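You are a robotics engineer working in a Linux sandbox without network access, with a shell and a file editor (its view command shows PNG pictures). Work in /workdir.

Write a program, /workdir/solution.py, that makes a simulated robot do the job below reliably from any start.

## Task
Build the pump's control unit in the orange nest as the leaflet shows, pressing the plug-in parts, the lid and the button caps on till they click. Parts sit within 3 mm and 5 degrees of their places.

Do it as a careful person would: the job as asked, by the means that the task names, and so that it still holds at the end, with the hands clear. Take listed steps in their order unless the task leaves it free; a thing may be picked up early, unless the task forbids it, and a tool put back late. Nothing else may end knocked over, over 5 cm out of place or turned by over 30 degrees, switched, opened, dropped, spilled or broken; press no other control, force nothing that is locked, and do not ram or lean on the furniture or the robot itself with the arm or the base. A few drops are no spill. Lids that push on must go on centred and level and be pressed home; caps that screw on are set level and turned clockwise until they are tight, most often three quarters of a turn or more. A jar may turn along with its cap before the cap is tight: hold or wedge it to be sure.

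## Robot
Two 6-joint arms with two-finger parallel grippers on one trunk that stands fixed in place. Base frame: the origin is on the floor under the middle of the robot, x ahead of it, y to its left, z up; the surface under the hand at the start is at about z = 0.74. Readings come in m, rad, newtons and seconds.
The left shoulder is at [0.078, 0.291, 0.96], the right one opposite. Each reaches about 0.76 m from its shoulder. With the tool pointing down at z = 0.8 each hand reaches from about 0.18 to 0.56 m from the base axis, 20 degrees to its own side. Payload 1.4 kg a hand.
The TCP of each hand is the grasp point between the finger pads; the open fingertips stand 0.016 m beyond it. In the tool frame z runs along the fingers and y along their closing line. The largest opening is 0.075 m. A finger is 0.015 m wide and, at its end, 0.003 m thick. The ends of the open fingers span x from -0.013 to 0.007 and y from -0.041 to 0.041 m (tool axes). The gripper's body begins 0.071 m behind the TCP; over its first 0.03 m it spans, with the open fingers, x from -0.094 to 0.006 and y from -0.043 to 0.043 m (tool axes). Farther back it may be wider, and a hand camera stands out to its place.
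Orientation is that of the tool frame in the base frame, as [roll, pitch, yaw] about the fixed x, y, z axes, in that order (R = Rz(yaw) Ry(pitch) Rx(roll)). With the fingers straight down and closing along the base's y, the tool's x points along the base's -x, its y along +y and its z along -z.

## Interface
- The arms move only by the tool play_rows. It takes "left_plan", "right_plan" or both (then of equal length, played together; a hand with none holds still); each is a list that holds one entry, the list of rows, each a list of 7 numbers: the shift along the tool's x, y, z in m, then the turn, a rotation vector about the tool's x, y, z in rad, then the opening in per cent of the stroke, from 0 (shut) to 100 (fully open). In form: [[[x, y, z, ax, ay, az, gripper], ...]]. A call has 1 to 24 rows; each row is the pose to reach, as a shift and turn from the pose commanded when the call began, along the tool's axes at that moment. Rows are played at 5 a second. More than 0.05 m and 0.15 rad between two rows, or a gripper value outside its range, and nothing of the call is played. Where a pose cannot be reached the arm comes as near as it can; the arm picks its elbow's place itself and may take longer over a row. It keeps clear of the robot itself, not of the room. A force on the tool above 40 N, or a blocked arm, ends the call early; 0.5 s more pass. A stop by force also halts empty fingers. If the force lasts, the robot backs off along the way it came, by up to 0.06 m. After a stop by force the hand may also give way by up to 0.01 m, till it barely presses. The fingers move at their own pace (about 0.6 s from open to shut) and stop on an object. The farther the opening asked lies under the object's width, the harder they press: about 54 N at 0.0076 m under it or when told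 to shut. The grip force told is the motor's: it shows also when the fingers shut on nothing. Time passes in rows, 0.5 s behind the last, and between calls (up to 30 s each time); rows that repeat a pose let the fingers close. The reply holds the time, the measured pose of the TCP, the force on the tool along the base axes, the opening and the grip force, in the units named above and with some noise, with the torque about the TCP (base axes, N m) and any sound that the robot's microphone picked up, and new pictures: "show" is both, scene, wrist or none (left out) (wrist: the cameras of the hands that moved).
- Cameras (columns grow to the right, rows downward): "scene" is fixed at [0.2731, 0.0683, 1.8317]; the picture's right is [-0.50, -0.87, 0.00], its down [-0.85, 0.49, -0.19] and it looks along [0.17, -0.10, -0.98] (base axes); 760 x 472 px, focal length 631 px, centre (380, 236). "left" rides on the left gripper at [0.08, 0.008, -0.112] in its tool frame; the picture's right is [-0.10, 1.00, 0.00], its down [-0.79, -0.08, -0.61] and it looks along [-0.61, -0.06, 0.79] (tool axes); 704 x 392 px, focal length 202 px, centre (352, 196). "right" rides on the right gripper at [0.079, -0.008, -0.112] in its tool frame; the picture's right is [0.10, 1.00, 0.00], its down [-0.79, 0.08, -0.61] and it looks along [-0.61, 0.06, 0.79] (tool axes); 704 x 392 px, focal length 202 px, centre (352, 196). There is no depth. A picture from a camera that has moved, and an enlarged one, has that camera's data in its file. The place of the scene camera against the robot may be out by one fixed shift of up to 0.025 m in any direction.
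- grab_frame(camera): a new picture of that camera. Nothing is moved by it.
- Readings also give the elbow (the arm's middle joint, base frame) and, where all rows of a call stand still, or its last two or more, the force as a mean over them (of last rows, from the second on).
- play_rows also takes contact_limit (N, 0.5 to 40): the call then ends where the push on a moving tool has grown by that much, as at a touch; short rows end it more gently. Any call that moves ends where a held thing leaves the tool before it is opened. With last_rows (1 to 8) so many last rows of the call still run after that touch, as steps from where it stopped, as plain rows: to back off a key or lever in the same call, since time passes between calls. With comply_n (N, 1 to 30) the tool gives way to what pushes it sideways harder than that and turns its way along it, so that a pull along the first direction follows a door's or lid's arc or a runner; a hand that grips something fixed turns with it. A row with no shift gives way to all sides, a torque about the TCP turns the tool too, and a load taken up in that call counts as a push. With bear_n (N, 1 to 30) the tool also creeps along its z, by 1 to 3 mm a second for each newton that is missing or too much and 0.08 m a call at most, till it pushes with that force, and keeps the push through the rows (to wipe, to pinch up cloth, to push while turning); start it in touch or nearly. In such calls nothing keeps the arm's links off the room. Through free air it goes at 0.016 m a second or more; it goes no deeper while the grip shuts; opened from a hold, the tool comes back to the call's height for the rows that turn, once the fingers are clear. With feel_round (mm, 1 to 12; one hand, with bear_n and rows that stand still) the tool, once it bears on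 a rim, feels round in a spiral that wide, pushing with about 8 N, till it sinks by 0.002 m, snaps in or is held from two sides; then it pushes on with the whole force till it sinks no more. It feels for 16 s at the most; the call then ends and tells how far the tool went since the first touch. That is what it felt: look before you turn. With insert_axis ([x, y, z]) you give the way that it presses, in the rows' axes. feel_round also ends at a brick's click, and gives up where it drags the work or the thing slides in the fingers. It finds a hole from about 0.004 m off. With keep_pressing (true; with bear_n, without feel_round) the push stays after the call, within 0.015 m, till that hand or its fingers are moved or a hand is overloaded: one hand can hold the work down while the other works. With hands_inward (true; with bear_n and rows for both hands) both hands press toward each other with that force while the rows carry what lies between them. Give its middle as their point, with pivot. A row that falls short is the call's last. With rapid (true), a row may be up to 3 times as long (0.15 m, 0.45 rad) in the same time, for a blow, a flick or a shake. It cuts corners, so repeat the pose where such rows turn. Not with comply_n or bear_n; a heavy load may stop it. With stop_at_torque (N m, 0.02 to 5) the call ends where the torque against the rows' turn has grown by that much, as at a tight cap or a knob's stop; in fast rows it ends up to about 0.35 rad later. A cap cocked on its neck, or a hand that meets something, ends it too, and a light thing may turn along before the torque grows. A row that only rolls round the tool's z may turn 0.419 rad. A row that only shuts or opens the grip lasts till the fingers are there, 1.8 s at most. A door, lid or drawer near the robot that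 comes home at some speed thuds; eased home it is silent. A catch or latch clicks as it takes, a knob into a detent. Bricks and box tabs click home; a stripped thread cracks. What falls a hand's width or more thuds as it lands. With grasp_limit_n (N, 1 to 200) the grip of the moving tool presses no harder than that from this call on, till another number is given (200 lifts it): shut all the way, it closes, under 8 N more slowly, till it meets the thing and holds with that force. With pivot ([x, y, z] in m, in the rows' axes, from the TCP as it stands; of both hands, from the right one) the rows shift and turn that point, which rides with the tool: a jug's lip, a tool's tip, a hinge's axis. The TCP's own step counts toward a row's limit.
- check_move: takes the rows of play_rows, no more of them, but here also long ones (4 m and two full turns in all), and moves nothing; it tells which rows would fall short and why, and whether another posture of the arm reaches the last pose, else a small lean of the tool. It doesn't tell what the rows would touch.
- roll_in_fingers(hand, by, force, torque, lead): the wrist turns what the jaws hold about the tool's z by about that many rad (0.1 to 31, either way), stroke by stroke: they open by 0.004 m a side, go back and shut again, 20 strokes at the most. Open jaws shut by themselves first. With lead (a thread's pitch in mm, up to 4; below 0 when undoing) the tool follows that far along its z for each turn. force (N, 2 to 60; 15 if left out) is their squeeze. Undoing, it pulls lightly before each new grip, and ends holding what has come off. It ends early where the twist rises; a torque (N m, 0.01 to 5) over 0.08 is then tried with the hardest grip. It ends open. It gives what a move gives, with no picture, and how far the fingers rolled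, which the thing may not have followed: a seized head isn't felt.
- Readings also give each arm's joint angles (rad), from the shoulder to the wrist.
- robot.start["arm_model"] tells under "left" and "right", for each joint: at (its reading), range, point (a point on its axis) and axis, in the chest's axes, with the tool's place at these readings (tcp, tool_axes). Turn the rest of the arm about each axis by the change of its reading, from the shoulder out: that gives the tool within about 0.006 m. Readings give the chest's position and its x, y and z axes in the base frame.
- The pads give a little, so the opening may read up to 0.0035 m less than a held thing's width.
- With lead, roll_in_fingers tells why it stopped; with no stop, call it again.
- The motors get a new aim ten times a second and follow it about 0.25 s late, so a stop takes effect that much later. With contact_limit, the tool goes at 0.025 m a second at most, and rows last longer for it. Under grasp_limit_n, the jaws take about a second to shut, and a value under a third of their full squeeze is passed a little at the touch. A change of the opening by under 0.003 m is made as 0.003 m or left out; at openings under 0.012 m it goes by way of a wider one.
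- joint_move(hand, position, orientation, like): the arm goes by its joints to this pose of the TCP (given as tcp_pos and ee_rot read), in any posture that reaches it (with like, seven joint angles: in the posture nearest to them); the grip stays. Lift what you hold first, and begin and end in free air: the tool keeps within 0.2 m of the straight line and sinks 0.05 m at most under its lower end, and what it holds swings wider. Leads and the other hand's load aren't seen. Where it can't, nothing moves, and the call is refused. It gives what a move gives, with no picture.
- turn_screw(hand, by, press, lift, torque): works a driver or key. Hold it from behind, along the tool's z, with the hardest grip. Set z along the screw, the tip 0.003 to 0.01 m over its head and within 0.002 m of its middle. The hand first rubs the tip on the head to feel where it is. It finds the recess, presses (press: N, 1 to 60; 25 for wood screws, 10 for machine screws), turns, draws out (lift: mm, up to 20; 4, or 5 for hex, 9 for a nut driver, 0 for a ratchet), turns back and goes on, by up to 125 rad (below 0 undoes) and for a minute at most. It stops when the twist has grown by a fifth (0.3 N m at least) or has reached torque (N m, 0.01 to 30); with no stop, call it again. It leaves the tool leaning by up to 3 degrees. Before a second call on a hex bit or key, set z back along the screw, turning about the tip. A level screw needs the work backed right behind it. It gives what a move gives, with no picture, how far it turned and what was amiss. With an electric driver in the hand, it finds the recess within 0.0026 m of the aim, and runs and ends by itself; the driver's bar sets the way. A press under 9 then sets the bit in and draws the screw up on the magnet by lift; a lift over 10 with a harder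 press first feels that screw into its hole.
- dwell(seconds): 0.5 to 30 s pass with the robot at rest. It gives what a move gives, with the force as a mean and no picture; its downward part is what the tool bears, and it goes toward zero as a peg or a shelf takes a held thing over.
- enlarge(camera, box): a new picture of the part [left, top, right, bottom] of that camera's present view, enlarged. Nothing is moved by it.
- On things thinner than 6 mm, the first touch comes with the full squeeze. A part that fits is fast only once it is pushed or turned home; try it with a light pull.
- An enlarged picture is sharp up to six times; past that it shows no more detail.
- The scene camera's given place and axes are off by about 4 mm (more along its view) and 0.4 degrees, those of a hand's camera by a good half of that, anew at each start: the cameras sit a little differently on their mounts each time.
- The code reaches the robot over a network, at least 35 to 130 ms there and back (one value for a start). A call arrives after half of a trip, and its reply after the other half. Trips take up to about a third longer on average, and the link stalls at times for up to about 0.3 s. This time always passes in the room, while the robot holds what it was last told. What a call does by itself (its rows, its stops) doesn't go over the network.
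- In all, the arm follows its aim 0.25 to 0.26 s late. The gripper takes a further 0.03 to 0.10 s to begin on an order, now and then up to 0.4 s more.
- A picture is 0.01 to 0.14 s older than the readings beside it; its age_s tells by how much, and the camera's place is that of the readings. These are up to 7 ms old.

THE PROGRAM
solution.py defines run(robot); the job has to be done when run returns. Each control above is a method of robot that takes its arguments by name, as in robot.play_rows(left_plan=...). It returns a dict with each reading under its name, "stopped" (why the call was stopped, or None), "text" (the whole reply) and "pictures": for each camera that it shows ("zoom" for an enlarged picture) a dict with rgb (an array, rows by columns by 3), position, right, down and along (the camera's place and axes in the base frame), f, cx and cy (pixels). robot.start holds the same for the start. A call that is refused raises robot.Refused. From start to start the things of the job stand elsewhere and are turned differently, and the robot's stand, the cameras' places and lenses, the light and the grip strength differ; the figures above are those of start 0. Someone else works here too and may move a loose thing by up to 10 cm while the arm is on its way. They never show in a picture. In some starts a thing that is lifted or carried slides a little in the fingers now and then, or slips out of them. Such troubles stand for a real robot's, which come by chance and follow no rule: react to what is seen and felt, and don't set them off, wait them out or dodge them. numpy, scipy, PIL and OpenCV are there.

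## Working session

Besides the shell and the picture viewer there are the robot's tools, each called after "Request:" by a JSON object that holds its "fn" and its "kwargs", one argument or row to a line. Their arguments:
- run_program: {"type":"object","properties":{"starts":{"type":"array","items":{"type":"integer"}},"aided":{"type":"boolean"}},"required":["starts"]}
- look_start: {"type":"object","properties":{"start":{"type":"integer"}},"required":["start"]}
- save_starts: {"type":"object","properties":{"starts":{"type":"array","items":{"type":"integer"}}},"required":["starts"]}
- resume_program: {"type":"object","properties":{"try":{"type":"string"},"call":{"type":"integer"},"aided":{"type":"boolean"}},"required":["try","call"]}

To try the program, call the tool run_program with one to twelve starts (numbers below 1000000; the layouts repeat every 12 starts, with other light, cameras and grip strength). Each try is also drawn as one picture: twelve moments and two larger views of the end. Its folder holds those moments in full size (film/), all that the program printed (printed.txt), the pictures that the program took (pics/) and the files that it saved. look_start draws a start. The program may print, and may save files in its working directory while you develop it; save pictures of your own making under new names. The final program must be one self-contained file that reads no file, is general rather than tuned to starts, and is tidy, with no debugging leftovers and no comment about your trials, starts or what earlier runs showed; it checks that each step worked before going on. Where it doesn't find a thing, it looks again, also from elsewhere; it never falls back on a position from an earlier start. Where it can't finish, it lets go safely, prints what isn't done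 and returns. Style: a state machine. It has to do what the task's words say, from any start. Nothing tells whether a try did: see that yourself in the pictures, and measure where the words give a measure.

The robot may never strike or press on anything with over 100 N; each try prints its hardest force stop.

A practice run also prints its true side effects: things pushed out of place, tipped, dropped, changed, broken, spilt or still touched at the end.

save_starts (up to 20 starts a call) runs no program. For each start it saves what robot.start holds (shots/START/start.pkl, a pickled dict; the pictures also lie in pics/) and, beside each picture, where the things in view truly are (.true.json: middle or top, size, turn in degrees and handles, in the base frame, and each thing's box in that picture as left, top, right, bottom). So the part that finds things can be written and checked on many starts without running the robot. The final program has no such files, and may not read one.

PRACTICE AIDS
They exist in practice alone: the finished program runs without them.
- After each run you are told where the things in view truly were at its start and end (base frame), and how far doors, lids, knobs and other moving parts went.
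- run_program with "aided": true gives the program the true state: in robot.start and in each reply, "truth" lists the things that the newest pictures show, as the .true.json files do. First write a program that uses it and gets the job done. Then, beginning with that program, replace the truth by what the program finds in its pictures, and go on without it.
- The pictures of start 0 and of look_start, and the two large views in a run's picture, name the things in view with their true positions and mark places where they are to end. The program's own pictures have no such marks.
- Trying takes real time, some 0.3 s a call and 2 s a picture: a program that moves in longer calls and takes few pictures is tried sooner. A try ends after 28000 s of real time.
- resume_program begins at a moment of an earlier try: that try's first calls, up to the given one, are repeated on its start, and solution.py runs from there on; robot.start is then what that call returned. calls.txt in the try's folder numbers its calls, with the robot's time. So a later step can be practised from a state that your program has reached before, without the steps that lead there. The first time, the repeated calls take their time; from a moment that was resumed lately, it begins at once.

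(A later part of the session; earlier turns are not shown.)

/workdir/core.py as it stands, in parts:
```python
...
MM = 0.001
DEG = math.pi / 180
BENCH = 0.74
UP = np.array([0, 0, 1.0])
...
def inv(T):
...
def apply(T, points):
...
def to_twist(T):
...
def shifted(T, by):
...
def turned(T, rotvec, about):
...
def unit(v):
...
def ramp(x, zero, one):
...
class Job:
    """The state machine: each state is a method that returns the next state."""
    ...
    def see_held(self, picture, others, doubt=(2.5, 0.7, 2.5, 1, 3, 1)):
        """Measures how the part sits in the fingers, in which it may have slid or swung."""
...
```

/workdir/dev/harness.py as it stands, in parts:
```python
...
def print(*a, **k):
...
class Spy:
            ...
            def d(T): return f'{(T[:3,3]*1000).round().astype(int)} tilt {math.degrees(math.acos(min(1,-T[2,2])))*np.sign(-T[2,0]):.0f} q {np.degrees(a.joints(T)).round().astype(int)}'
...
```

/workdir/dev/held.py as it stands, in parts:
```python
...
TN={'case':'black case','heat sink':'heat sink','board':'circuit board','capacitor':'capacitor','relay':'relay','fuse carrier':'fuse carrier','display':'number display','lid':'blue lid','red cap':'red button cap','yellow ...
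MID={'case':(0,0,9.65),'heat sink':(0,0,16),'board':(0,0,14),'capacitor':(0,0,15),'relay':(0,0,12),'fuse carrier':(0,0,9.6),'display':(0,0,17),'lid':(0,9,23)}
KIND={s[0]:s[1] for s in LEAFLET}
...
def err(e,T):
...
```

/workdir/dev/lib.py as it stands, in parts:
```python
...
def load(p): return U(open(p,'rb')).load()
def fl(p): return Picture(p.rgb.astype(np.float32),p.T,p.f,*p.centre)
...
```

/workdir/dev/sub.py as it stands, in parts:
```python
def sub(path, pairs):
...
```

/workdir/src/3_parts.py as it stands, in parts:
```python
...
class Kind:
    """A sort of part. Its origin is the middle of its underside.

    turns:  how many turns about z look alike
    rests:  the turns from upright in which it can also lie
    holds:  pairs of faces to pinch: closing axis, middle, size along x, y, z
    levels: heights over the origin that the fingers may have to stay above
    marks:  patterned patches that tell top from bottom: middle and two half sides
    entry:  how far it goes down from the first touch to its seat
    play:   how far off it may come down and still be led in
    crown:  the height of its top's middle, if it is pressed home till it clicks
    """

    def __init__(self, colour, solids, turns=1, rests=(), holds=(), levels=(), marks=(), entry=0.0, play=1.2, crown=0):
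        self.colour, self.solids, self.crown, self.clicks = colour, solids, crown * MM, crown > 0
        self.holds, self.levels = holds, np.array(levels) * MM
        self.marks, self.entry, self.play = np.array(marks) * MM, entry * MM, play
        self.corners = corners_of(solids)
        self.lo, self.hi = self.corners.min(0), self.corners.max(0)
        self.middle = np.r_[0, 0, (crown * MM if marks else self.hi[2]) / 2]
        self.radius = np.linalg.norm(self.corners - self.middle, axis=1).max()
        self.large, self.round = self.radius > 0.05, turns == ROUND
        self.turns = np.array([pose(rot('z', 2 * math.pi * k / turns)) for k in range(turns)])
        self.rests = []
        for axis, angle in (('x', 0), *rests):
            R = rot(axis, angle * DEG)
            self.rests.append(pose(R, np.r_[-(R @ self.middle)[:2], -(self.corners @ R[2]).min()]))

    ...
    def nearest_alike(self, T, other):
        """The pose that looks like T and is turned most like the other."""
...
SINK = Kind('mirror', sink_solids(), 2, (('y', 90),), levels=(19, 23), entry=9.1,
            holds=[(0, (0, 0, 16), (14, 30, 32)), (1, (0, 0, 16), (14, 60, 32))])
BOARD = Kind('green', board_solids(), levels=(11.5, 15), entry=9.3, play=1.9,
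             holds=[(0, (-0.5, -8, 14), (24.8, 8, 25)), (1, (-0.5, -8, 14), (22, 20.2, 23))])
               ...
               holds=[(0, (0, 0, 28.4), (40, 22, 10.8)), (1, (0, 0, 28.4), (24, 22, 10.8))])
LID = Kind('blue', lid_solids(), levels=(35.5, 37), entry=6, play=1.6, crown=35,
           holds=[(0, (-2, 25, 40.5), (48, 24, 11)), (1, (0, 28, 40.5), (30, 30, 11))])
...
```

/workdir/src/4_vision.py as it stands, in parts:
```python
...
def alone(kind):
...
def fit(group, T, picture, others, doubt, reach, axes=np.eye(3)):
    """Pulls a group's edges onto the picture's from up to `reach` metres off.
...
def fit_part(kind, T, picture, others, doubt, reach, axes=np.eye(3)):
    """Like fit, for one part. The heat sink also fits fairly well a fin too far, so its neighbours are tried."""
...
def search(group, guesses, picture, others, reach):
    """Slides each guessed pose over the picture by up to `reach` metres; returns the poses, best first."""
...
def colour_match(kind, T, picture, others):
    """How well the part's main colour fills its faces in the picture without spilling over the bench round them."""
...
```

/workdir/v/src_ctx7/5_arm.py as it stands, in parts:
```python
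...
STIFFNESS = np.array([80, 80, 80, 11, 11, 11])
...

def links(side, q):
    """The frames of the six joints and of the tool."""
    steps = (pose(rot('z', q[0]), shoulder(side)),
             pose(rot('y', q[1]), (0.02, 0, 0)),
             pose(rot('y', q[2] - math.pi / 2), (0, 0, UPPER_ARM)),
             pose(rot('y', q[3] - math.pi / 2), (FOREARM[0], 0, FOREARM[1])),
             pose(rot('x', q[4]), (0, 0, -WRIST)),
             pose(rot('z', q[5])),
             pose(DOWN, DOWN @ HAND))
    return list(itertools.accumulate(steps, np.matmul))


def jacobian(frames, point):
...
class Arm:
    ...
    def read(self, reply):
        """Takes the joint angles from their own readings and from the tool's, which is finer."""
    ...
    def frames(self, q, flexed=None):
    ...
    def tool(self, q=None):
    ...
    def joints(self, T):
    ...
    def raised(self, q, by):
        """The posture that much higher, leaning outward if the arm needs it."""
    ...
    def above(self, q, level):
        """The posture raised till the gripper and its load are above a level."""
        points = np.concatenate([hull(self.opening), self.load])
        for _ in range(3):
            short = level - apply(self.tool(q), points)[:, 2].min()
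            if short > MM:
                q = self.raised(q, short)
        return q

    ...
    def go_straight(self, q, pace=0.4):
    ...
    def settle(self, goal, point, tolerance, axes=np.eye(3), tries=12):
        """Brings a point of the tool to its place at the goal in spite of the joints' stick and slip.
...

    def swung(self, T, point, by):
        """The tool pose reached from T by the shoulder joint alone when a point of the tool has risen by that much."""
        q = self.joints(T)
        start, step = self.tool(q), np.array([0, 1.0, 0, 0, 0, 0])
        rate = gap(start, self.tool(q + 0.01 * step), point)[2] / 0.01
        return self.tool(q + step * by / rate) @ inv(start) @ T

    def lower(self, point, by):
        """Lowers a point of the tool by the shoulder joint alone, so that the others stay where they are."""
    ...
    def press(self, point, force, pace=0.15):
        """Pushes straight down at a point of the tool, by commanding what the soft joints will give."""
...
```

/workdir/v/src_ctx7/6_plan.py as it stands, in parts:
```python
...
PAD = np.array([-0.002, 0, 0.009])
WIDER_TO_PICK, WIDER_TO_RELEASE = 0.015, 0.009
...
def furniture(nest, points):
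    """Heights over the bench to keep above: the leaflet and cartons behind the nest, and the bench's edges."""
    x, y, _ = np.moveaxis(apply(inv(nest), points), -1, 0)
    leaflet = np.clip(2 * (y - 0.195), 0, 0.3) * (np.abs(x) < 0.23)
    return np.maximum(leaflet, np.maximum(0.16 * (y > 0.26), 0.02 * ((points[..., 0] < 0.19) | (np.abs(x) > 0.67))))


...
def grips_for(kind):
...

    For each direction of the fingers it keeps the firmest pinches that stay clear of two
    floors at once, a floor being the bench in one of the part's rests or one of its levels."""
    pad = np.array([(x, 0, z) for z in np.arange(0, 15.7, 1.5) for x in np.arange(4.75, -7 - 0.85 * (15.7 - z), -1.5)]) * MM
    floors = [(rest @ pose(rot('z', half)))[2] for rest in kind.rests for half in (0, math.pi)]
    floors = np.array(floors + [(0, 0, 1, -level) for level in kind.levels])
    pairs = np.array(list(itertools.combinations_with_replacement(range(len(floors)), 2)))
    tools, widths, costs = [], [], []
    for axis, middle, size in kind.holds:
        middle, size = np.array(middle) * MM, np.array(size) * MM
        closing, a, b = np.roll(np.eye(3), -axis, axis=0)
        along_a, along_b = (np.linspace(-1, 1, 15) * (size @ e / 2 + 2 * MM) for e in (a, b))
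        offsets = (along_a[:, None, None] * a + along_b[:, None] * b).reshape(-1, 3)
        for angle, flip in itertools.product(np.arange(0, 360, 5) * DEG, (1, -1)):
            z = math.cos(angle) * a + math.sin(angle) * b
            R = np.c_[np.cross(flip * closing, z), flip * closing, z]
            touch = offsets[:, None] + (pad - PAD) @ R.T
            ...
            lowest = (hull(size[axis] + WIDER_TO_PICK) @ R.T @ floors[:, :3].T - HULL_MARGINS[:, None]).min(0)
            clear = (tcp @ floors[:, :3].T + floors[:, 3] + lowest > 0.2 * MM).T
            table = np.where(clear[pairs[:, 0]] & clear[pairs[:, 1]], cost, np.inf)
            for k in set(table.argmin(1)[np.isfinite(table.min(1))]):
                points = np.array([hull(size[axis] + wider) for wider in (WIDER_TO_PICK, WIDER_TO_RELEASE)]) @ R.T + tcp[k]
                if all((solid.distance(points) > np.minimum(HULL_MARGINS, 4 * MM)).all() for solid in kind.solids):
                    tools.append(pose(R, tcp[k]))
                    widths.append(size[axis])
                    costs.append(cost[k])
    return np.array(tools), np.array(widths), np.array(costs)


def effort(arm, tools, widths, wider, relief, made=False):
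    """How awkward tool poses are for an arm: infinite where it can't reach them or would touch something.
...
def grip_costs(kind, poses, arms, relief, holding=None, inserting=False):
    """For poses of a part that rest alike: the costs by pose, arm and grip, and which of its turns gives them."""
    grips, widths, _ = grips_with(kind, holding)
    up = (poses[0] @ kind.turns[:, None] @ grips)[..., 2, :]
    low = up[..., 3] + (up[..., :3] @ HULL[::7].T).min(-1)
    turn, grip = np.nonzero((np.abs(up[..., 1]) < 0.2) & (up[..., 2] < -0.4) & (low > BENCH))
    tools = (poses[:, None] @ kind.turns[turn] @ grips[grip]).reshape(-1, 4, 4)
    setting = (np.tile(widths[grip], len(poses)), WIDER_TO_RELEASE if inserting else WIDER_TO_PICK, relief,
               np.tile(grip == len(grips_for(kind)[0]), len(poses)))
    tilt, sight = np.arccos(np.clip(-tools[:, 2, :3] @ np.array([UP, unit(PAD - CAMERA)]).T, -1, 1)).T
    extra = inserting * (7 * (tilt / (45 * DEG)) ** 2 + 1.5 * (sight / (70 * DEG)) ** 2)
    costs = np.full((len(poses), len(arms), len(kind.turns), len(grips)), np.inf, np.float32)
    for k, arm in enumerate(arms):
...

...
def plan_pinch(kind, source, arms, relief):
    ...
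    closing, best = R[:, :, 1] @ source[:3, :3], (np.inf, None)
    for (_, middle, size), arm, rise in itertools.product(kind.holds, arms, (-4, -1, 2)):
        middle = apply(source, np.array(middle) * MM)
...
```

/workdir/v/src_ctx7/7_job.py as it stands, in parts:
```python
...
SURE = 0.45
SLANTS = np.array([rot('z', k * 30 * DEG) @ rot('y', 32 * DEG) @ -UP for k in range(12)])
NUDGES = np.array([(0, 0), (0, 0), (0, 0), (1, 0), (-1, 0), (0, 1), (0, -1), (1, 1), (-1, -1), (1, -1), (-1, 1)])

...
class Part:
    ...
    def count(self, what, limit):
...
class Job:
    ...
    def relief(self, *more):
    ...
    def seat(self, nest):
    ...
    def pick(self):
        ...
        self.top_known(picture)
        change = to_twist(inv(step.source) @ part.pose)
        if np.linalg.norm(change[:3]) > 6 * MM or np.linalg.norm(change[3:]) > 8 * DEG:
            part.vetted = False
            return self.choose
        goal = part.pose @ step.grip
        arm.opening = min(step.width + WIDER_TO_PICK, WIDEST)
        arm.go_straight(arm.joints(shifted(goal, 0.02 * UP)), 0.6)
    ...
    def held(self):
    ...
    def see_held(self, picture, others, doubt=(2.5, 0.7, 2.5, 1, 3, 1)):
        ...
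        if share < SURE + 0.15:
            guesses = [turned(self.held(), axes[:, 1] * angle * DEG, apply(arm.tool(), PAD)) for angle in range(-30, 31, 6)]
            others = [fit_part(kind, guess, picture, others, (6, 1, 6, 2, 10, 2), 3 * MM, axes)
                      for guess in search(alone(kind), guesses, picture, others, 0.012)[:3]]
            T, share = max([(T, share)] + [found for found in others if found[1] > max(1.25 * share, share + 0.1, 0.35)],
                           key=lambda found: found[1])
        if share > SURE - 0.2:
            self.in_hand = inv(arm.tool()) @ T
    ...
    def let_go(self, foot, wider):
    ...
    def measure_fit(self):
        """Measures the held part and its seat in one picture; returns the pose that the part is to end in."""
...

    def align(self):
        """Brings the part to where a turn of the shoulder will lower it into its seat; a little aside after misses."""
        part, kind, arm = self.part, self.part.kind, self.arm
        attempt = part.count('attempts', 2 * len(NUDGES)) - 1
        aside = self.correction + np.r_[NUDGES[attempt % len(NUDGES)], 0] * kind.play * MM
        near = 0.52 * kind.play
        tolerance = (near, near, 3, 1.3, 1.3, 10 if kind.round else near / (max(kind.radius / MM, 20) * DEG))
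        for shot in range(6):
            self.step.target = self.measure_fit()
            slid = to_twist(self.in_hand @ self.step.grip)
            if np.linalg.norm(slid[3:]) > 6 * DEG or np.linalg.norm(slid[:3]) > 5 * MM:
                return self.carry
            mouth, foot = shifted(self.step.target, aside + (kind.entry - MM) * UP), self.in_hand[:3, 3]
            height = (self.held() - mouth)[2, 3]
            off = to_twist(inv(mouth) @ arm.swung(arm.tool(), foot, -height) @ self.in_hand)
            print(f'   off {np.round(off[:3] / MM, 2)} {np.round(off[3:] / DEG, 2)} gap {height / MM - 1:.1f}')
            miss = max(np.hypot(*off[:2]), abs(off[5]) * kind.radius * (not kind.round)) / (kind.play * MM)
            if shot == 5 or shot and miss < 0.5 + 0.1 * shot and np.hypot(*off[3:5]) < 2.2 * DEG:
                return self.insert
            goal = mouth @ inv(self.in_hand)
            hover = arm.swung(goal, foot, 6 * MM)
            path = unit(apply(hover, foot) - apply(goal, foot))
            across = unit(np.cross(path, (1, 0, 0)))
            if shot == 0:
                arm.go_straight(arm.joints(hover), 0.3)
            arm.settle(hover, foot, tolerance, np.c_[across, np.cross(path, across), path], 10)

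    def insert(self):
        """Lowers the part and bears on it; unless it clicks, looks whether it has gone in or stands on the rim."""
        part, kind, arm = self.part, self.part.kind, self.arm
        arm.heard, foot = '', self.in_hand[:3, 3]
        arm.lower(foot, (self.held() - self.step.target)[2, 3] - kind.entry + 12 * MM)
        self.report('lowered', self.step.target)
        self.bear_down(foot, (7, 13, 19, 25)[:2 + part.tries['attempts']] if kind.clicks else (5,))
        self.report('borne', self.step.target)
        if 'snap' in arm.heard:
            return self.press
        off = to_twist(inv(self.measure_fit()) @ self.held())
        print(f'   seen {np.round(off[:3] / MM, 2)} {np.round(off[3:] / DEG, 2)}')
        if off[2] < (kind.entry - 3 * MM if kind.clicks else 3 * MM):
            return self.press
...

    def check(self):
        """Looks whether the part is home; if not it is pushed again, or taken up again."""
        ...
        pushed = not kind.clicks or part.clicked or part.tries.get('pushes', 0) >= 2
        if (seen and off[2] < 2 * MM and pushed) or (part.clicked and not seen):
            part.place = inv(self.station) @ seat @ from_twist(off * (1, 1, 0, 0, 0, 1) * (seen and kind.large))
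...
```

```bash
cd /workdir/dev && python3 - <<'EOF'
from sub import sub
s=open('/workdir/src/7_job.py').read()
a=s.index("    def align(self):");b=s.index("    def check(self):")
new='''    def align(self):
        """Brings the part to where a turn of the shoulder will lower it into its seat."""
        part, kind, arm = self.part, self.part.kind, self.arm
        along, aside = AIMS[(part.count('attempts', 2 * len(AIMS)) - 1) % len(AIMS)] * kind.play * MM
        near = 0.52 * kind.play
        tolerance = (near, near, 3, 1.3, 1.3, 10 if kind.round else near / (max(kind.radius / MM, 20) * DEG))
        for shot in range(7):
            self.step.target = self.measure_fit()
            slid = to_twist(self.in_hand @ self.step.grip)
            if np.linalg.norm(slid[3:]) > 6 * DEG or np.linalg.norm(slid[:3]) > 5 * MM:
                return self.carry
            foot = self.in_hand[:3, 3]
            skid = arm.skid(foot)
            mouth = shifted(self.step.target, self.correction + along * skid + aside * np.cross(UP, skid) + (kind.entry - MM) * UP)
            height = (self.held() - mouth)[2, 3]
            off = to_twist(inv(mouth) @ arm.swung(arm.tool(), foot, -height) @ self.in_hand)
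            print(f'   off {np.round(off[:3] / MM, 2)} {np.round(off[3:] / DEG, 2)} gap {height / MM - 1:.1f}')
            miss = max(np.hypot(*off[:2]), abs(off[5]) * kind.radius * (not kind.round)) / (kind.play * MM)
            if shot and miss < 0.45 + 0.12 * shot and np.hypot(*off[3:5]) < (2 + 0.2 * shot) * DEG:
                return self.insert
            goal = mouth @ inv(self.in_hand)
            hover = arm.swung(goal, foot, 6 * MM)
            if shot == 0 or miss > 3.5 or height > 0.014:
                arm.come_down(shifted(hover, self.station[:3, 0] * kind.detour), foot)
            path = unit(apply(hover, foot) - apply(goal, foot))
            across = unit(np.cross(path, (1, 0, 0)))
            arm.settle(hover, foot, tolerance, np.c_[across, np.cross(path, across), path], 10)
        return self.align

    def insert(self):
        """Lowers the part and bears on it; unless it clicks, looks whether it has gone in or stands on the rim."""
        part, kind, arm = self.part, self.part.kind, self.arm
        arm.heard, foot = '', self.in_hand[:3, 3]
        arm.lower(foot, (self.held() - self.step.target)[2, 3] - kind.entry + 12 * MM)
        self.report('lowered', self.step.target)
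        for forces in ((7, 13, 19), (23, 28)) if kind.clicks else ((5,), (10,)):
            self.bear_down(foot, forces)
            self.report('borne', self.step.target)
            if 'snap' in arm.heard:
                return self.release
            arm.press(foot, 2, 0.3)
            off = to_twist(inv(self.measure_fit()) @ self.held())
            print(f'   seen {np.round(off[:3] / MM, 2)} {np.round(off[3:] / DEG, 2)}')
            if np.hypot(*off[:2]) > (kind.play + 1.3) * MM or off[2] > kind.entry - 2 * MM:
                break
            if off[2] < 2.5 * MM and (not kind.clicks or max(forces) > 25):
                return self.release
        sight = apply(self.held(), kind.middle) - (arm.tool() @ arm.mount)[:3, 3]
        misjudged = off[2] - kind.entry
        if abs(misjudged) < 5 * MM:
            self.correction = (misjudged - np.clip(misjudged, -1.5 * MM, 1.5 * MM)) * sight / min(sight[2], -0.1)
        arm.go_straight(arm.raised(arm.q, 0.012), 0.2)
        return self.align

    def report(self, what, target):
        off = to_twist(inv(target) @ self.held())
        print('  ', what, np.round(off[:3] / MM, 2), np.round(off[3:] / DEG, 2), 'snap' in self.arm.heard)

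    def bear_down(self, point, forces):
        """Presses harder and harder till the part clicks."""
        for force in forces:
            if 'snap' not in self.arm.heard:
                with contextlib.suppress(Interrupted):
                    self.arm.press(point, force)
                print('   pressed', force, 'snap' in self.arm.heard)

    def release(self):
        self.let_go(self.in_hand[:3, 3], WIDER_TO_RELEASE)
        self.part.clicked = 'snap' in self.arm.heard
        return self.check

'''
open('/workdir/src/7_job.py','w').write(s[:a]+new+s[b:])
sub('src/7_job.py',[
("NUDGES = np.array([(0, 0), (0, 0), (0, 0), (1, 0), (-1, 0), (0, 1), (0, -1), (1, 1), (-1, -1), (1, -1), (-1, 1)])",
 "# Where to aim a part, attempt by attempt, in units of its play: along the way that it skids on a rim, and across.\n# Aimed a little short, it skids into its seat.\nAIMS = np.array([(-0.55, 0), (-0.8, 0), (-1.4, 0), (-0.6, 0.8), (-0.6, -0.8), (0.3, 0), (-2.2, 0), (-1.4, 1.3), (-1.4, -1.3)])"),
("        if (seen and off[2] < 2 * MM and pushed) or (part.clicked and not seen):","        if (seen and off[2] < (3.5 if part.clicked else 2) * MM and pushed) or (part.clicked and not seen):"),
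("""        change = to_twist(inv(step.source) @ part.pose)
        if np.linalg.norm(change[:3]) > 6 * MM or np.linalg.norm(change[3:]) > 8 * DEG:
            part.vetted = False
            return self.choose
        goal = part.pose @ step.grip
""","""        part.pose = part.kind.nearest_alike(part.pose, step.source)
        change, goal = to_twist(inv(step.source) @ part.pose), part.pose @ step.grip
        moved = max(np.linalg.norm(change[:3]) / (6 * MM), np.linalg.norm(change[3:]) / (8 * DEG))
        if moved > 2.5 or moved > 1 and np.isinf(effort(arm, goal[None], np.array([step.width]), WIDER_TO_PICK, self.relief(), True)[0]):
            part.vetted = False
            return self.choose
"""),
("""            guesses = [turned(self.held(), axes[:, 1] * angle * DEG, apply(arm.tool(), PAD)) for angle in range(-30, 31, 6)]
            others = [fit_part(kind, guess, picture, others, (6, 1, 6, 2, 10, 2), 3 * MM, axes)
                      for guess in search(alone(kind), guesses, picture, others, 0.012)[:3]]
            T, share = max([(T, share)] + [found for found in others if found[1] > max(1.25 * share, share + 0.1, 0.35)],
                           key=lambda found: found[1])
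""","""            swung = [turned(self.held(), axes[:, 1] * angle * DEG, apply(arm.tool(), PAD)) for angle in range(-30, 31, 6)]
            sight = unit(apply(T, kind.middle) - picture.eye)
            guesses = search(alone(kind), swung, picture, others, 0.012)[:3]
            guesses += [shifted(T, deeper * MM * sight) for deeper in (-7, 7, -14, 14) if share < SURE]
            fits = [fit_part(kind, guess, picture, others, (6, 1, 6, 2, 10, 2), 3 * MM, axes) for guess in guesses]
            T, share = max([(T, share)] + [found for found in fits if found[1] > max(1.25 * share, share + 0.1, 0.35)],
                           key=lambda found: found[1])
"""),
])
sub('src/5_arm.py',[
("""        for _ in range(3):
            short = level - apply(self.tool(q), points)[:, 2].min()
""","""        for _ in range(3):
            placed = apply(self.tool(q), points)
            short = (np.maximum(level, BENCH + stand(placed - (0.02, 0, 0))) - placed[:, 2]).max()
"""),
("""def links(side, q):""",'''def stand(points):
    """The height over the bench of the robot's own stand, with a margin."""
    return 0.132 * (points[..., 0] < 0.172) * (np.abs(points[..., 1]) < 0.42)


def links(side, q):'''),
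("""    def swung(self, T, point, by):""",'''    def come_down(self, goal, point):
        """Lines up straight above a goal, and goes down to it."""
        q = self.joints(goal)
        above = self.raised(q, 0.02)
        self.go_straight(above, 0.5)
        self.settle(self.tool(above), point, (1.8, 1.8, 5, 2, 2, 1.5), tries=4)
        self.go_straight(q, 0.3)

    def skid(self, point):
        """The level direction in which the soft joints let a point of the tool slide when it is pushed onto something."""
        J = jacobian(self.frames(self.q), apply(self.tool(), point))[:3]
        return unit(J / STIFFNESS @ J[2] * (1, 1, 0))

    def swung(self, T, point, by):'''),
])
sub('src/6_plan.py',[
("""    return np.maximum(leaflet, np.maximum(0.16 * (y > 0.26), 0.02 * ((points[..., 0] < 0.19) | (np.abs(x) > 0.67))))""",
"""    return np.max([leaflet, 0.16 * (y > 0.26), 0.02 * ((points[..., 0] < 0.19) | (np.abs(x) > 0.67)), stand(points)], axis=0)"""),
("the leaflet and cartons behind the nest, and the bench's edges.","the leaflet and cartons behind the nest, the bench's edges, the stand."),
("    extra = inserting * (7 * (tilt / (45 * DEG)) ** 2 + 1.5 * (sight / (70 * DEG)) ** 2)",
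 "    extra = np.where(tilt < 38 * DEG, 7 * (tilt / (45 * DEG)) ** 2 + 1.5 * (sight / (70 * DEG)) ** 2, np.inf) if inserting else 0"),
("    for axis, middle, size in kind.holds:","    for axis, middle, size, *weakness in kind.holds:"),
("                    costs.append(cost[k])","                    costs.append(cost[k] + sum(weakness))"),
("    for (_, middle, size), arm, rise in","    for (_, middle, size, *_), arm, rise in"),
])
sub('src/3_parts.py',[
("holds=[(0, (0, 0, 16), (14, 30, 32)), (1,","holds=[(0, (0, 0, 16), (14, 30, 32), 1.5), (1,"),
("closing axis, middle, size along x, y, z\n","closing axis, middle, size along x, y, z, and a cost if the hold is weak\n"),
("    crown:  the height","    detour: how far aside along x it has the most room on its way down past the heat sink\n    crown:  the height"),
("entry=0.0, play=1.2, crown=0):","entry=0.0, play=1.2, detour=0.0,\n                 crown=0):"),
("        self.holds, self.levels = holds, np.array(levels) * MM","        self.holds, self.levels, self.detour = holds, np.array(levels) * MM, detour * MM"),
("entry=9.3, play=1.9,","entry=9.3, play=1.9, detour=1,"),
("entry=6, play=1.6, crown=35,","entry=6, play=1.6, detour=-2.5, crown=35,"),
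])
EOF
cd .. && cat build.sh && ./build.sh && cat dev/t7.py
```

```text
#!/bin/bash
# build.sh [final | STOP_PART [RESUME_STATE]]
cd /workdir
cat src/[1-9]_*.py > core.py
if [ "$1" = final ]; then cp core.py solution.py; else
{ cat core.py; echo; echo "STOP='$1'; RESUME='$2'; STATES='prepare calibrate survey choose look look_for_top lost plan pick carry replan set_down recover align insert fetch put_aside press check push_home finish'.split()"; [ -n "$EXP" ] && cat dev/$EXP.py; cat dev/harness.py; } > solution.py; fi
python3 -m py_compile solution.py
from t21 import *
class R: start=pickle.load(open('/workdir/shots/0/start.pkl','rb'))
def truth_pose(k,t):
    rest=k.rests[1 if t['tilt']>45 else 0]
    return k.placed(rest,(*t['centre'][:2],BENCH),t['yaw']*DEG+(np.pi if k in(RELAY,FUSE) else 0))
FIT={r[0]:r[1] for r in pickle.load(open('/workdir/v/Rall.pkl','rb'))}
def setup(s):
    job=Job(R)
    for i,(s2,n,t,pic,f,nest) in enumerate(D):
        if s2!=s: continue
        job.nest=nest;k=NAMES[n]
        p=next((p for p in job.parts.values() if p.kind is k and p.pose is None),None)
        if p: p.pose=rested(k,FIT[i]) if 'cap' not in n or 'capa' in n else truth_pose(k,t)
    return job
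def simulate(job,tag):
    line='';last=None
    def d(a,T): return f'{math.degrees(math.acos(min(1,-T[2,2])))*np.sign(-T[2,0]):.0f}/e{np.degrees(a.joints(T))[2]:.0f}'
    state=job.choose
    try:
      while state!=job.finish:
        state=state()
        if state==job.look: job.part.place=np.eye(4);state=job.choose;line+='?'
        if state==job.pick:
            p,st=job.part,job.step;a=st.arm
            if p is not last: line+=' | '+p.name[:4]+':'
            last=p;far=f'[{d(a,st.source@st.grip)}]' if a.joints(st.source@st.grip)[2]<45*DEG or st.target is None else ''
            if st.target is None:
                spot=job.relief().free_spots(p.kind.radius,[(0.46,0.4*a.side)])[0];line+=f' FETCH {a.hand[0]}{st.width*1000:.0f}{far}'
                p.pose=shifted(p.pose,(spot-apply(p.pose,p.kind.middle))*(1,1,0));p.vetted=False
            else:
                line+=f' {a.hand[0]}{st.width*1000:.0f}{far}'+(f'>{d(a,st.target@st.grip)}' if st.final else '');p.pose=st.target
                if st.final: p.place=inv(job.nest)@job.seat(job.nest)
            state=job.choose
    except GiveUp as e: line+=f' GAVE UP {e} {(job.part.pose[:2,3]*1000).round()}'
    return f'{tag}{line}'
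def layout(s): return simulate(setup(s),s)
if __name__=='__main__':
    with mp.Pool(2) as p: print('\n'.join(p.map(layout,[int(a) for a in sys.argv[1:]] or range(12,24))))
```

```bash
cd /workdir && sed -i 's/put_aside press check/put_aside release check/' build.sh && ./build.sh && cd dev && time python3 t7.py
```

```text
12 | case: l3>0/e66 | heat: l14 l60>0/e55 | boar: l20 l20>-5/e68 | capa: l20 l20>0/e55 | rela: l22 l22>5/e63 | fuse: r24[50/e38] r24 l12>-5/e50 | disp: r40 l40 l22>-10/e53 | lid: r48 l30>-10/e51 | red : l16>0/e60 | yell: r16[50/e36] l16>0/e66 | firs: r16 l16>0/e58 | seco: r16>25/e50
13 | case: l3 l3>0/e49 | heat: l60 l60>-5/e66 | boar: l25>15/e55 | capa: l20 l20>-10/e53 | rela: l22 l22>5/e50 | fuse: r19 l24 l24>25/e54 | disp: r40 l22>-15/e48 | lid: r48 l30>-20/e51 | red : l16>0/e63 | yell: l16>0/e58 | firs: r16>25/e58 | seco: l16>-15/e57
14 | case: l3>10/e46 | heat: l60 l60>-5/e56 | boar: l25>20/e45 | capa: r20 r20>-0/e57 | rela: r22 l22>20/e67 | fuse: r24 r12>-10/e54 | disp: r40 r40>30/e59 | lid: r30>-25/e46 | red : r16>25/e54 | yell: r16>20/e49 | firs: r16>-15/e51 | seco: r16>-5/e53
15 | case: l3>-5/e86 | heat: l60>0/e55 | boar: l20>10/e57 | capa: r20 l20>0/e55 | rela: r22 r22 l13>-5/e82 | fuse: r19 r24 l12>-5/e50 | disp: l40 l22>-10/e53 | lid: r48 l30>-10/e51 | red : l16>0/e60 | yell: r16 l16>0/e66 | firs: r16 l16>0/e58 | seco: r16>25/e51
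16 | case: l3>0/e66 | heat: l14>20/e82 | boar: l25 l20>-5/e68 | capa: l30 l20 l20>0/e55 | rela: r24 r22 l13>-5/e81 | fuse: r24 l12>-5/e50 | disp: l40 l22>-10/e53 | lid: r30 l30>-10/e51 | red : l16>0/e60 | yell: r16 l16>0/e66 | firs: r16 l16>0/e58 | seco: r16[50/e35] l16>0/e55
17 | case: l3>-0/e69 | heat: l60>-5/e47 | boar: l25 l20>-5/e48 | capa: l20 l20>-5/e54 | rela: l24 l22 l13>0/e63 | fuse: l24 l24>25/e58 | disp: r40 r40 l40>20/e46 | lid: r48 l48>25/e58 | red : l16>-20/e60 | yell: l16>-5/e54 | firs: l16>-5/e51 | seco: l16>-10/e52
18 | case: r3>10/e58 | heat: l60>30/e52 | boar: l20 r20>-20/e73 | capa: l20 r20>0/e63 | rela: r24 l22 r13>10/e53 | fuse: r24 r12>-5/e59 | disp: r40 r22>-15/e48 | lid: r48>20/e46 | red : r16[35/e45] r16>-10/e52 | yell: r16>-5/e51 | firs: r16>-20/e62 | seco: r16>0/e63
19 | lid: FETCH r49[32/e54] | disp: FETCH r51[56/e44] | case: l3>0/e66 | heat: l60>0/e55 | boar: l20>25/e69 | capa: r20 l20>0/e55 | rela: r22 l13>-5/e82 | fuse: l24 l24 l12>-5/e51 | disp: r40 l22>-10/e54 | lid: r48 l30>-10/e51 | red : r16 l16>0/e61 | yell: r16 l16>0/e66 | firs: l16>-15/e57 | seco: l16>0/e56
20 | disp: FETCH r47[53/e52] | case: l3 l3>-10/e60 | heat: l14>20/e50 | boar: l20 l20>-25/e46 | capa: r30 l20 l20>25/e53 | rela: r22 l13>-10/e55 | fuse: r19 l24 l24>35/e51 | disp: r40 l40>30/e51 | lid: r30 l48>30/e44 | red : r16 l16>-15/e52 | yell: r16 l16>-15/e47 | firs: l16>30/e61 | seco: l16>25/e46
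21 | seco: FETCH l16[41/e58] | case: l3>10/e84 | heat: l60>0/e65 | boar: l25 l20>-5/e74 | capa: l20 l20>0/e58 | rela: r22 l13>0/e84 | fuse: r19 r24 l12>-5/e60 | disp: r40 r40 l22>-5/e56 | lid: r30 l30>-5/e54 | red : l16>25/e80 | yell: r16[50/e42] l16>0/e65 | firs: r16 l16>0/e70 | seco: l16>0/e63
22 | capa: FETCH l27[47/e53] | case: l3>-10/e52 | heat: l14 l60>0/e54 | boar: l20>-5/e68 | capa: l30 l20 l20>0/e54 | rela: l22 l13>-5/e81 | fuse: l24 l12>-5/e49 | disp: r40 l22>-10/e52 | lid: r48 l30>-10/e50 | red : r16 l16>0/e60 | yell: r16 l16>0/e65 | firs: r16 l16>0/e57 | seco: r16[50/e39] l16>0/e54
23 | case: l3>0/e77 | heat: l60>20/e73 | boar: l25 l20>-5/e74 | capa: r20 l20>0/e58 | rela: r22 l13>0/e84 | fuse: r24 l24 l12>-5/e60 | disp: r40 r40 l22>-5/e56 | lid: r48 l30>-5/e54 | red : l16>0/e70 | yell: r16 l16>0/e65 | firs: r16 l16>0/e70 | seco: l16>-5/e64
real	1m34.862s
user	2m52.484s
sys	0m11.540s
```

```bash
cd /workdir/dev && cat > c8.py <<'EOF'
from held import *
D=[e for e in load('/workdir/v/held_024.pkl') if e['name'].endswith(' cap') and (abs(err(e,e['picked'])[0])>6 or e['s']==27 and 'second' in e['name'])]
class A:
    pass
def one(i):
    e=D[i];k=KIND[e['name']];pic=fl(e['pic'])
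    arm=A();tool=e['others'][0][1];arm.tool=lambda:tool;arm.fingers=lambda:e['others'][0];arm.width=0.015
    job=Job.__new__(Job);job.arm=arm;job.part=A();job.part.kind=k;job.holding=lambda:True;job.in_hand=inv(tool)@e['picked']
    job.see_held(pic,e['others'][1:]);T=job.held()
    return f"{e['name']} {e['s']} {e['c']} picked {err(e,e['picked'])} now {err(e,T)} share {fit(alone(k),T,pic,e['others'],(1,1,1,1,1,1),MM)[1]:.2f}"
if __name__=='__main__':
    with mp.Pool(2) as p: print('\n'.join(p.map(one,range(len(D)))))
EOF
python3 c8.py
```

```text
second white cap 27 884 picked [-1.51 -3.54 -1.14] now [-10.33  -1.1   -0.26] share 0.58
second white cap 27 896 picked [-1.65 -2.76 -2.71] now [-4.7  -1.97 -1.24] share 0.48
second white cap 27 907 picked [-1.32 -1.65 -2.74] now [-1.73 -1.25 -0.23] share 0.52
second white cap 27 916 picked [-1.33 -2.99 -1.43] now [-0.99 -1.63 -1.01] share 0.52
second white cap 28 866 picked [-7.88  0.73 -1.08] now [-10.57  15.06  -1.93] share 0.39
second white cap 28 875 picked [-8.46  0.3  -1.03] now [-8.37  0.07 -0.45] share 0.36
second white cap 28 877 picked [-8.85  0.68 -0.79] now [-19.91   1.63   0.39] share 0.38
second white cap 28 881 picked [-8.62  0.65 -0.81] now [ 0.01  0.14 -0.46] share 0.48
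second white cap 28 894 picked [-7.99  0.55 -0.46] now [ 0.51  0.04 -0.13] share 0.46
second white cap 28 897 picked [-9.2   0.81 -0.91] now [-8.58  0.52 -0.45] share 0.31
second white cap 28 906 picked [-8.26  1.33 -1.11] now [-7.61  0.89 -0.83] share 0.32
second white cap 28 910 picked [-8.97  1.3  -1.62] now [-11.75   1.11  -1.31] share 0.44
second white cap 28 913 picked [-8.43  0.49 -1.85] now [-9.83 -0.04 -1.56] share 0.46
second white cap 28 916 picked [-8.37  0.53 -0.93] now [-10.42   0.1   -0.63] share 0.46
second white cap 28 919 picked [-8.91  1.37 -0.99] now [-10.53   0.99  -0.7 ] share 0.45
second white cap 28 922 picked [-8.75  1.3  -0.98] now [-10.46   0.95  -0.81] share 0.44
yellow cap 33 779 picked [-9.46  0.64 -1.11] now [-13.02   0.92  -1.49] share 0.36
yellow cap 33 787 picked [-9.75  0.91 -1.19] now [ 1.05  0.53 -0.58] share 0.54
yellow cap 33 792 picked [-9.51  0.46 -0.47] now [1.38 0.09 0.13] share 0.55
yellow cap 33 800 picked [-9.08  0.84 -1.33] now [ 1.14  0.47 -0.96] share 0.48
yellow cap 33 805 picked [-9.02  1.13 -0.88] now [ 1.77  0.78 -0.36] share 0.54
yellow cap 33 816 picked [-8.78  0.41 -0.56] now [ 2.37  0.07 -0.  ] share 0.50
yellow cap 33 827 picked [-8.87  1.08 -0.7 ] now [ 1.88  0.7  -0.06] share 0.56
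second white cap 34 830 picked [-12.19   0.8   -0.4 ] now [-12.19   0.8   -0.4 ] share 0.21
second white cap 34 841 picked [-12.51   0.17  -1.02] now [-9.56  1.35 -0.47] share 0.34
```

```bash
cd /workdir/dev && python3 crop2.py 024_start27 884 907 024_start28 866 024_start34 830; cd ..; for s in 27 28 34; do grep -A3 'plan second' runs/024_start$s/trace.txt | grep -v ' fit' | cut -c1-160; done
```

```text
[868 1642s 2009r] plan second white cap
      right w=16 [ 517 -258  761] tilt -25 q [ -9  50  92  32  26 -92] -> SEAT [500  56 818] tilt -25 q [  29   66   46   57   25 -103]
[868 1642s 2009r] pick second white cap
[828 1574s 2008r] plan second white cap
      right w=16 [ 726 -161  757] tilt 50 q [13 75 47  5 -7 -5] -> bench up=1.0 [334  -6 757] tilt 50 q [ 50  30 144 -47  -4  -2]
[828 1574s 2009r] pick second white cap
--
[833 1587s 2018r] plan second white cap
      right w=16 [ 724 -163  757] tilt 50 q [12 74 49  4  2  2] -> bench up=1.0 [334  -6 757] tilt 50 q [ 50  30 144 -47  -4  -2]
[833 1587s 2019r] pick second white cap
--
[852 1622s 2046r] plan second white cap
      right w=16 [ 726 -163  757] tilt 50 q [12 74 48  4  0  0] -> bench up=1.0 [334  -6 757] tilt 50 q [ 50  30 144 -47  -4  -2]
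[852 1622s 2047r] pick second white cap
--
[863 1645s 2067r] replan second white cap
      right w=16 [ 731 -162  757] tilt 57 q [ 12  72  58 -10   0   0] -> SEAT [498  56 814] tilt 57 q [ 51  53  76  15 -50 -51]
[863 1645s 2068r] carry second white cap
[788 1524s 1850r] plan second white cap
      right w=16 [636  28 757] tilt 50 q [25 78 39 17 26 22] -> bench up=1.0 [334  -6 757] tilt 50 q [ 47  32 142 -44  -1  -2]
[788 1524s 1851r] pick second white cap
--
[806 1558s 1883r] plan second white cap
      right w=16 [636  28 757] tilt 50 q [24 80 36 20 28 25] -> bench up=1.0 [334  -6 757] tilt 50 q [ 47  32 142 -44  -1  -2]
[806 1558s 1885r] pick second white cap
--
[808 1562s 1889r] plan second white cap
      right w=16 [635  28 757] tilt 50 q [26 74 49  9 18 14] -> bench up=1.0 [334  -6 757] tilt 50 q [ 47  32 142 -44  -1  -2]
[808 1562s 1891r] pick second white cap
--
[810 1566s 1894r] plan second white cap
      right w=16 [636  28 757] tilt 50 q [26 74 48 10 18 15] -> bench up=1.0 [334  -6 757] tilt 50 q [ 47  32 142 -44  -1  -2]
[810 1566s 1895r] pick second white cap
--
[813 1570s 1898r] plan second white cap
      right w=16 [636  27 757] tilt 50 q [26 75 47 10 19 15] -> bench up=1.0 [334  -6 757] tilt 50 q [ 47  32 142 -44  -1  -2]
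[813 1570s 1899r] pick second white cap
--
[827 1595s 1925r] replan second white cap
      right w=16 [643  34 758] tilt 56 q [26 74 53 -1 21 13] -> SEAT [502  54 815] tilt 56 q [ 49  54  75  17 -47 -49]
[827 1595s 1926r] carry second white cap
```

View /workdir/v/o.png

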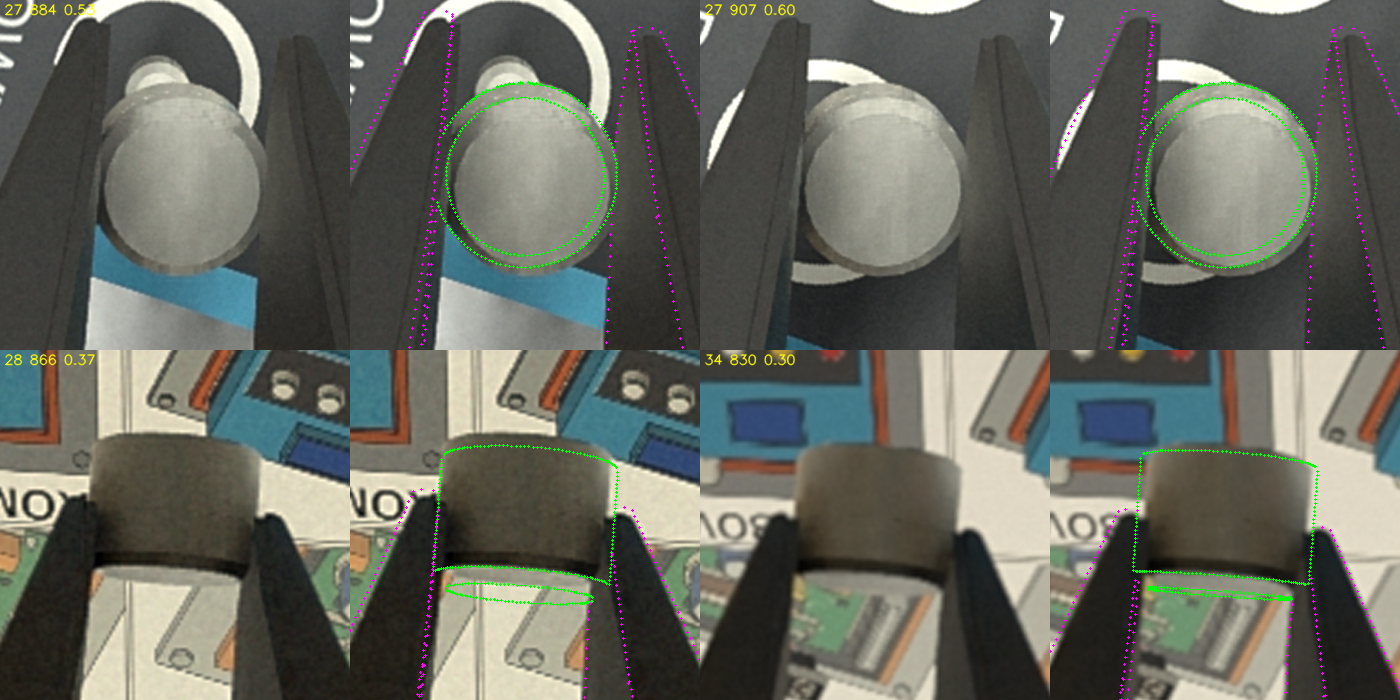

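```bash
cd /workdir/dev && cat > c9.py <<'EOF'
from held import *
def g(d):
    log={l[0]:l[3] for l in pickle.load(open(d+'/log.pkl','rb'))[0]};out=[]
    marks=[(int(m[1]),m[2],m[3].strip()) for m in (re.match(r'\[(\d+) .*\] (\w+) (.*)',l) for l in open(d+'/trace.txt')) if m]
    for f in sorted(glob.glob(d+'/fit_*_pick.pkl')):
        c=int(os.path.basename(f)[4:8]);name=[m for m in marks if m[0]<c][-1][2]
        pic,fs=load(f);fs=[x for x in fs if x[7]=='find_again']
        ts=[np.array(t['centre']) for t in log[c].get('truth',[]) if t['name']==TN[name]]
        if not fs or not ts: continue
        T0=fs[0][1];T=max(fs,key=lambda x:x[6][1])[6]
        out.append(dict(s=d[-2:],c=c,name=name,pic=pic,T0=T0,T=T[0],share=T[1],others=fs[0][2],true=min(ts,key=lambda t:np.linalg.norm(t-T0[:3,3]))))
    return out
def e3(e,T):
    m=apply(T,np.array(MID.get(e['name'],(0,0,6)))*MM);s=unit((m-e['pic'].eye)*(1,1,0));d=(m-e['true'])/MM
    return np.array([d@s,d@np.cross(UP,s),d[2]])
def elev(e): return math.degrees(math.asin(-unit(e['true']-e['pic'].eye)[2]))
if __name__=='__main__':
    with mp.Pool(2) as p: D=sum(p.map(g,sorted(glob.glob('/workdir/runs/024_*'))),[])
    pickle.dump(D,open('/workdir/v/pick_024.pkl','wb'))
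    for e in D:
        if elev(e)<27: print(e['s'],e['c'],e['name'][:12],f'el {elev(e):.0f} before',e3(e,e['T0']).round(1),'after',e3(e,e['T']).round(1),round(e['share'],2))
    for lo,hi in((0,27),(27,40),(40,55),(55,90)):
        E=[(e3(e,e['T0']),e3(e,e['T'])) for e in D if lo<=elev(e)<hi];print(lo,hi,len(E),np.median(np.abs(E),0).ravel(),np.percentile(np.abs(E),90,axis=0).ravel())
EOF
python3 c9.py
```

```text
25 658 lid el 23 before [-3.9 -2.2 -0. ] after [-3.   1.6 -0.7] 0.78
0 27 1 [3.9  2.16 0.   3.   1.63 0.69] [3.9  2.16 0.   3.   1.63 0.69]
27 40 76 [1.67 1.21 0.44 2.27 1.54 1.18] [3.77 2.65 2.   4.49 2.98 3.22]
40 55 79 [1.17 1.09 0.   1.7  1.47 0.55] [3.42 2.18 0.5  6.89 4.02 2.19]
55 90 239 [1.07 1.02 0.   0.83 0.93 0.41] [2.92 3.26 0.44 2.73 2.15 2.22]
```

```bash
cd /workdir/dev && cat > c10.py <<'EOF'
from c9 import *
D=load('/workdir/v/pick_024.pkl')
def one(a):
    i,doubt=a;e=D[i];k=KIND[e['name']];pic=fl(e['pic']);T0=e['T0'];best=(0,T0)
    guesses=[turned(T0,UP*angle*DEG,apply(T0,k.middle)) for angle in (0,-6,6,-14,14)]
    for T in [T0]+search(alone(k),guesses,pic,e['others'],0.012)[:2]:
        T,share=fit_part(k,T,pic,e['others'],doubt,3*MM)
        best=max(best,(share*ramp(colour_match(k,T,pic,e['others']),0.1,0.35),T),key=lambda f:f[0])
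    return best
if __name__=='__main__':
    I=[i for i,e in enumerate(D) if elev(e)<45 and not KIND[e['name']].large]
    with mp.Pool(2) as p: R=[p.map(one,[(i,d) for i in I]) for d in((6,6,.8,.5,.5,10),(5,5,2.5,.7,.7,10))]
    last=None
    for j,i in enumerate(I):
        e=D[i]
        if (e['s'],e['name'])!=last: print(e['s'],e['c'],e['name'][:12],f'el {elev(e):.0f} before',e3(e,e['T0']).round(1),*[f'{e3(e,r[j][1]).round(1)} {r[j][0]:.2f}' for r in R])
        last=(e['s'],e['name'])
EOF
python3 c10.py
```

```text
24 114 heat sink el 44 before [-3.1  4.   0. ] [-2.9  2.7 -0.6] 0.75 [-3.   2.7 -0.5] 0.75
24 263 relay el 35 before [2.7 2.  0.5] [2.8 1.6 1.7] 0.86 [2.8 1.6 1.7] 0.86
24 313 fuse carrier el 32 before [1.4 0.5 0. ] [ 1.2 -0.2 -3.6] 0.48 [ 1.4 -0.2 -3.8] 0.49
24 620 yellow cap el 40 before [0.3 0.3 0. ] [ 0.4 -0.8 -1.7] 0.78 [ 0.7 -0.8 -2. ] 0.79
25 198 heat sink el 41 before [-1.1  0.6  0. ] [-1.6  0.7 -2.8] 0.64 [-1.6  0.7 -2.8] 0.63
25 298 capacitor el 31 before [0.3 0.5 0. ] [ 0.5  0.1 -2.8] 0.72 [ 0.6  0.1 -2.8] 0.73
25 436 relay el 32 before [-0.2  1.2  0.5] [ 1.8 -0.4  0.8] 0.77 [ 1.7 -0.4  0.9] 0.76
25 516 fuse carrier el 30 before [-1.3 -0.7  0. ] [-0.8 -0.6 -1.1] 0.63 [-0.8 -0.6 -1. ] 0.64
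26 136 heat sink el 44 before [-1.9 -1.1  0. ] [ 0.5  1.5 -1.1] 0.72 [ 0.5  1.5 -1.1] 0.72
26 237 capacitor el 31 before [ 1.6 -0.3  0. ] [ 0.9  0.4 -1.4] 0.71 [ 1.   0.4 -1.4] 0.71
26 465 display el 39 before [-2.3  1.2  0.4] [-1.8  3.5  0.5] 0.00 [-2.   3.5  0.6] 0.00
27 188 capacitor el 31 before [-1.9 -1.5  0. ] [-0.7 -1.6 -1.5] 0.72 [-0.6 -1.6 -1.6] 0.72
28 340 capacitor el 43 before [0.9 1.1 0. ] [-0.   1.4 -0.6] 0.60 [-0.   1.4 -0.7] 0.61
28 546 display el 38 before [0.9 0.9 0.4] [ 1.3 -2.   3.6] 0.77 [ 1.3 -2.   3.7] 0.77
28 833 second white el 37 before [-1.2  0.3  0. ] [-1.4 -0.7 -3. ] 0.88 [-0.3 -0.7 -3.8] 0.80
29 262 capacitor el 31 before [-0.3 -0.7  0. ] [ 0.5 -0.6  0.3] 0.69 [ 0.5 -0.6  0.3] 0.69
29 421 fuse carrier el 31 before [ 1.2 -0.7  0. ] [ 1.3 -0.8 -0.1] 0.64 [ 1.3 -0.8 -0.1] 0.64
30 114 heat sink el 39 before [-0.3 -2.2  0. ] [-0.7 -1.5 -2.1] 0.70 [-0.6 -1.5 -2.2] 0.70
30 550 relay el 44 before [-0.2 -0.3  0.5] [-0.2 -0.3  0.5] 0.00 [-0.2 -0.3  0.5] 0.00
31 113 display el 28 before [0.4 0.2 0.4] [ 0.2  0.3 -2.6] 0.71 [ 0.3  0.3 -2.6] 0.72
31 239 capacitor el 31 before [ 1.  -1.1  0. ] [0.5 0.1 1.5] 0.72 [0.5 0.1 1.5] 0.72
31 311 relay el 32 before [-1.5  1.3  0.5] [0.5 0.9 0.2] 0.91 [0.5 0.9 0.2] 0.91
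31 368 fuse carrier el 43 before [-0.  -0.2  0. ] [-0.3  0.1 -2.5] 0.86 [-0.2  0.1 -2.6] 0.86
31 444 display el 37 before [0.8 0.9 0.4] [ 1.4  1.1 -1.3] 0.72 [ 1.5  1.1 -1.3] 0.72
32 146 display el 34 before [-1.5  0.1  0.4] [-1.2  0.1 -3.1] 0.79 [-1.2  0.1 -3.2] 0.79
32 366 capacitor el 30 before [ 4.5 -2.5  0. ] [ 4.2 -3.3  1.5] 0.77 [ 4.1 -3.3  1.5] 0.77
32 544 fuse carrier el 41 before [-6.7 -0.7  0.6] [ 3.  -0.9  1.4] 0.72 [ 2.9 -0.9  1.5] 0.72
32 624 display el 42 before [-4.3  1.9  0. ] [2.3 1.5 1.3] 0.76 [2.3 1.5 1.3] 0.76
33 93 second white el 38 before [-0.3 -0.6  0. ] [ 1.1  2.1 -2. ] 0.85 [ 0.6  2.2 -1.6] 0.86
33 280 relay el 31 before [-2.1  1.9  0.5] [-1.5  1.2 -2.7] 0.83 [-1.3  1.2 -2.8] 0.84
33 386 fuse carrier el 41 before [ 1.6 -2.   0. ] [ 1.6 -2.   0. ] 0.00 [ 1.6 -2.   0. ] 0.00
33 557 display el 43 before [-0.6  0.2  0.4] [-1.  -1.2 -3.2] 0.66 [-1.  -1.2 -3.3] 0.65
33 763 yellow cap el 37 before [-3.6 -1.3  0. ] [-2.7 -0.8 -4.2] 0.76 [-3.  -0.8 -4. ] 0.70
34 82 capacitor el 32 before [ 1.2 -1.8  0. ] [ 1.4 -0.2 -2.6] 0.72 [ 1.5 -0.2 -2.7] 0.72
34 132 heat sink el 44 before [2.1 1.3 0. ] [ 0.2  1.2 -2.3] 0.76 [ 0.8  1.  -2.8] 0.69
34 308 relay el 30 before [0.5 2.8 0.5] [3.3 3.8 2.2] 0.73 [3.2 3.8 2.2] 0.73
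34 404 display el 37 before [-2.8 -2.   0.4] [ 3.1  0.1 -0.3] 0.78 [ 3.1  0.1 -0.3] 0.78
34 791 second white el 36 before [-0.1 -1.4  0. ] [ 1.4 -1.1 -2.8] 0.87 [ 1.8 -1.1 -3.1] 0.84
35 222 capacitor el 31 before [-2.   0.8  0. ] [ 1.2  0.3 -0.1] 0.75 [ 1.2  0.3 -0.2] 0.75
35 362 fuse carrier el 28 before [-1.8  0.5  0. ] [-0.9  0.  -3.6] 0.50 [-0.6  0.  -3.8] 0.50
35 845 second white el 42 before [-2.6 -2.2  0. ] [-3.1 -1.  -2.3] 0.91 [-1.1 -1.  -4.2] 0.85
```

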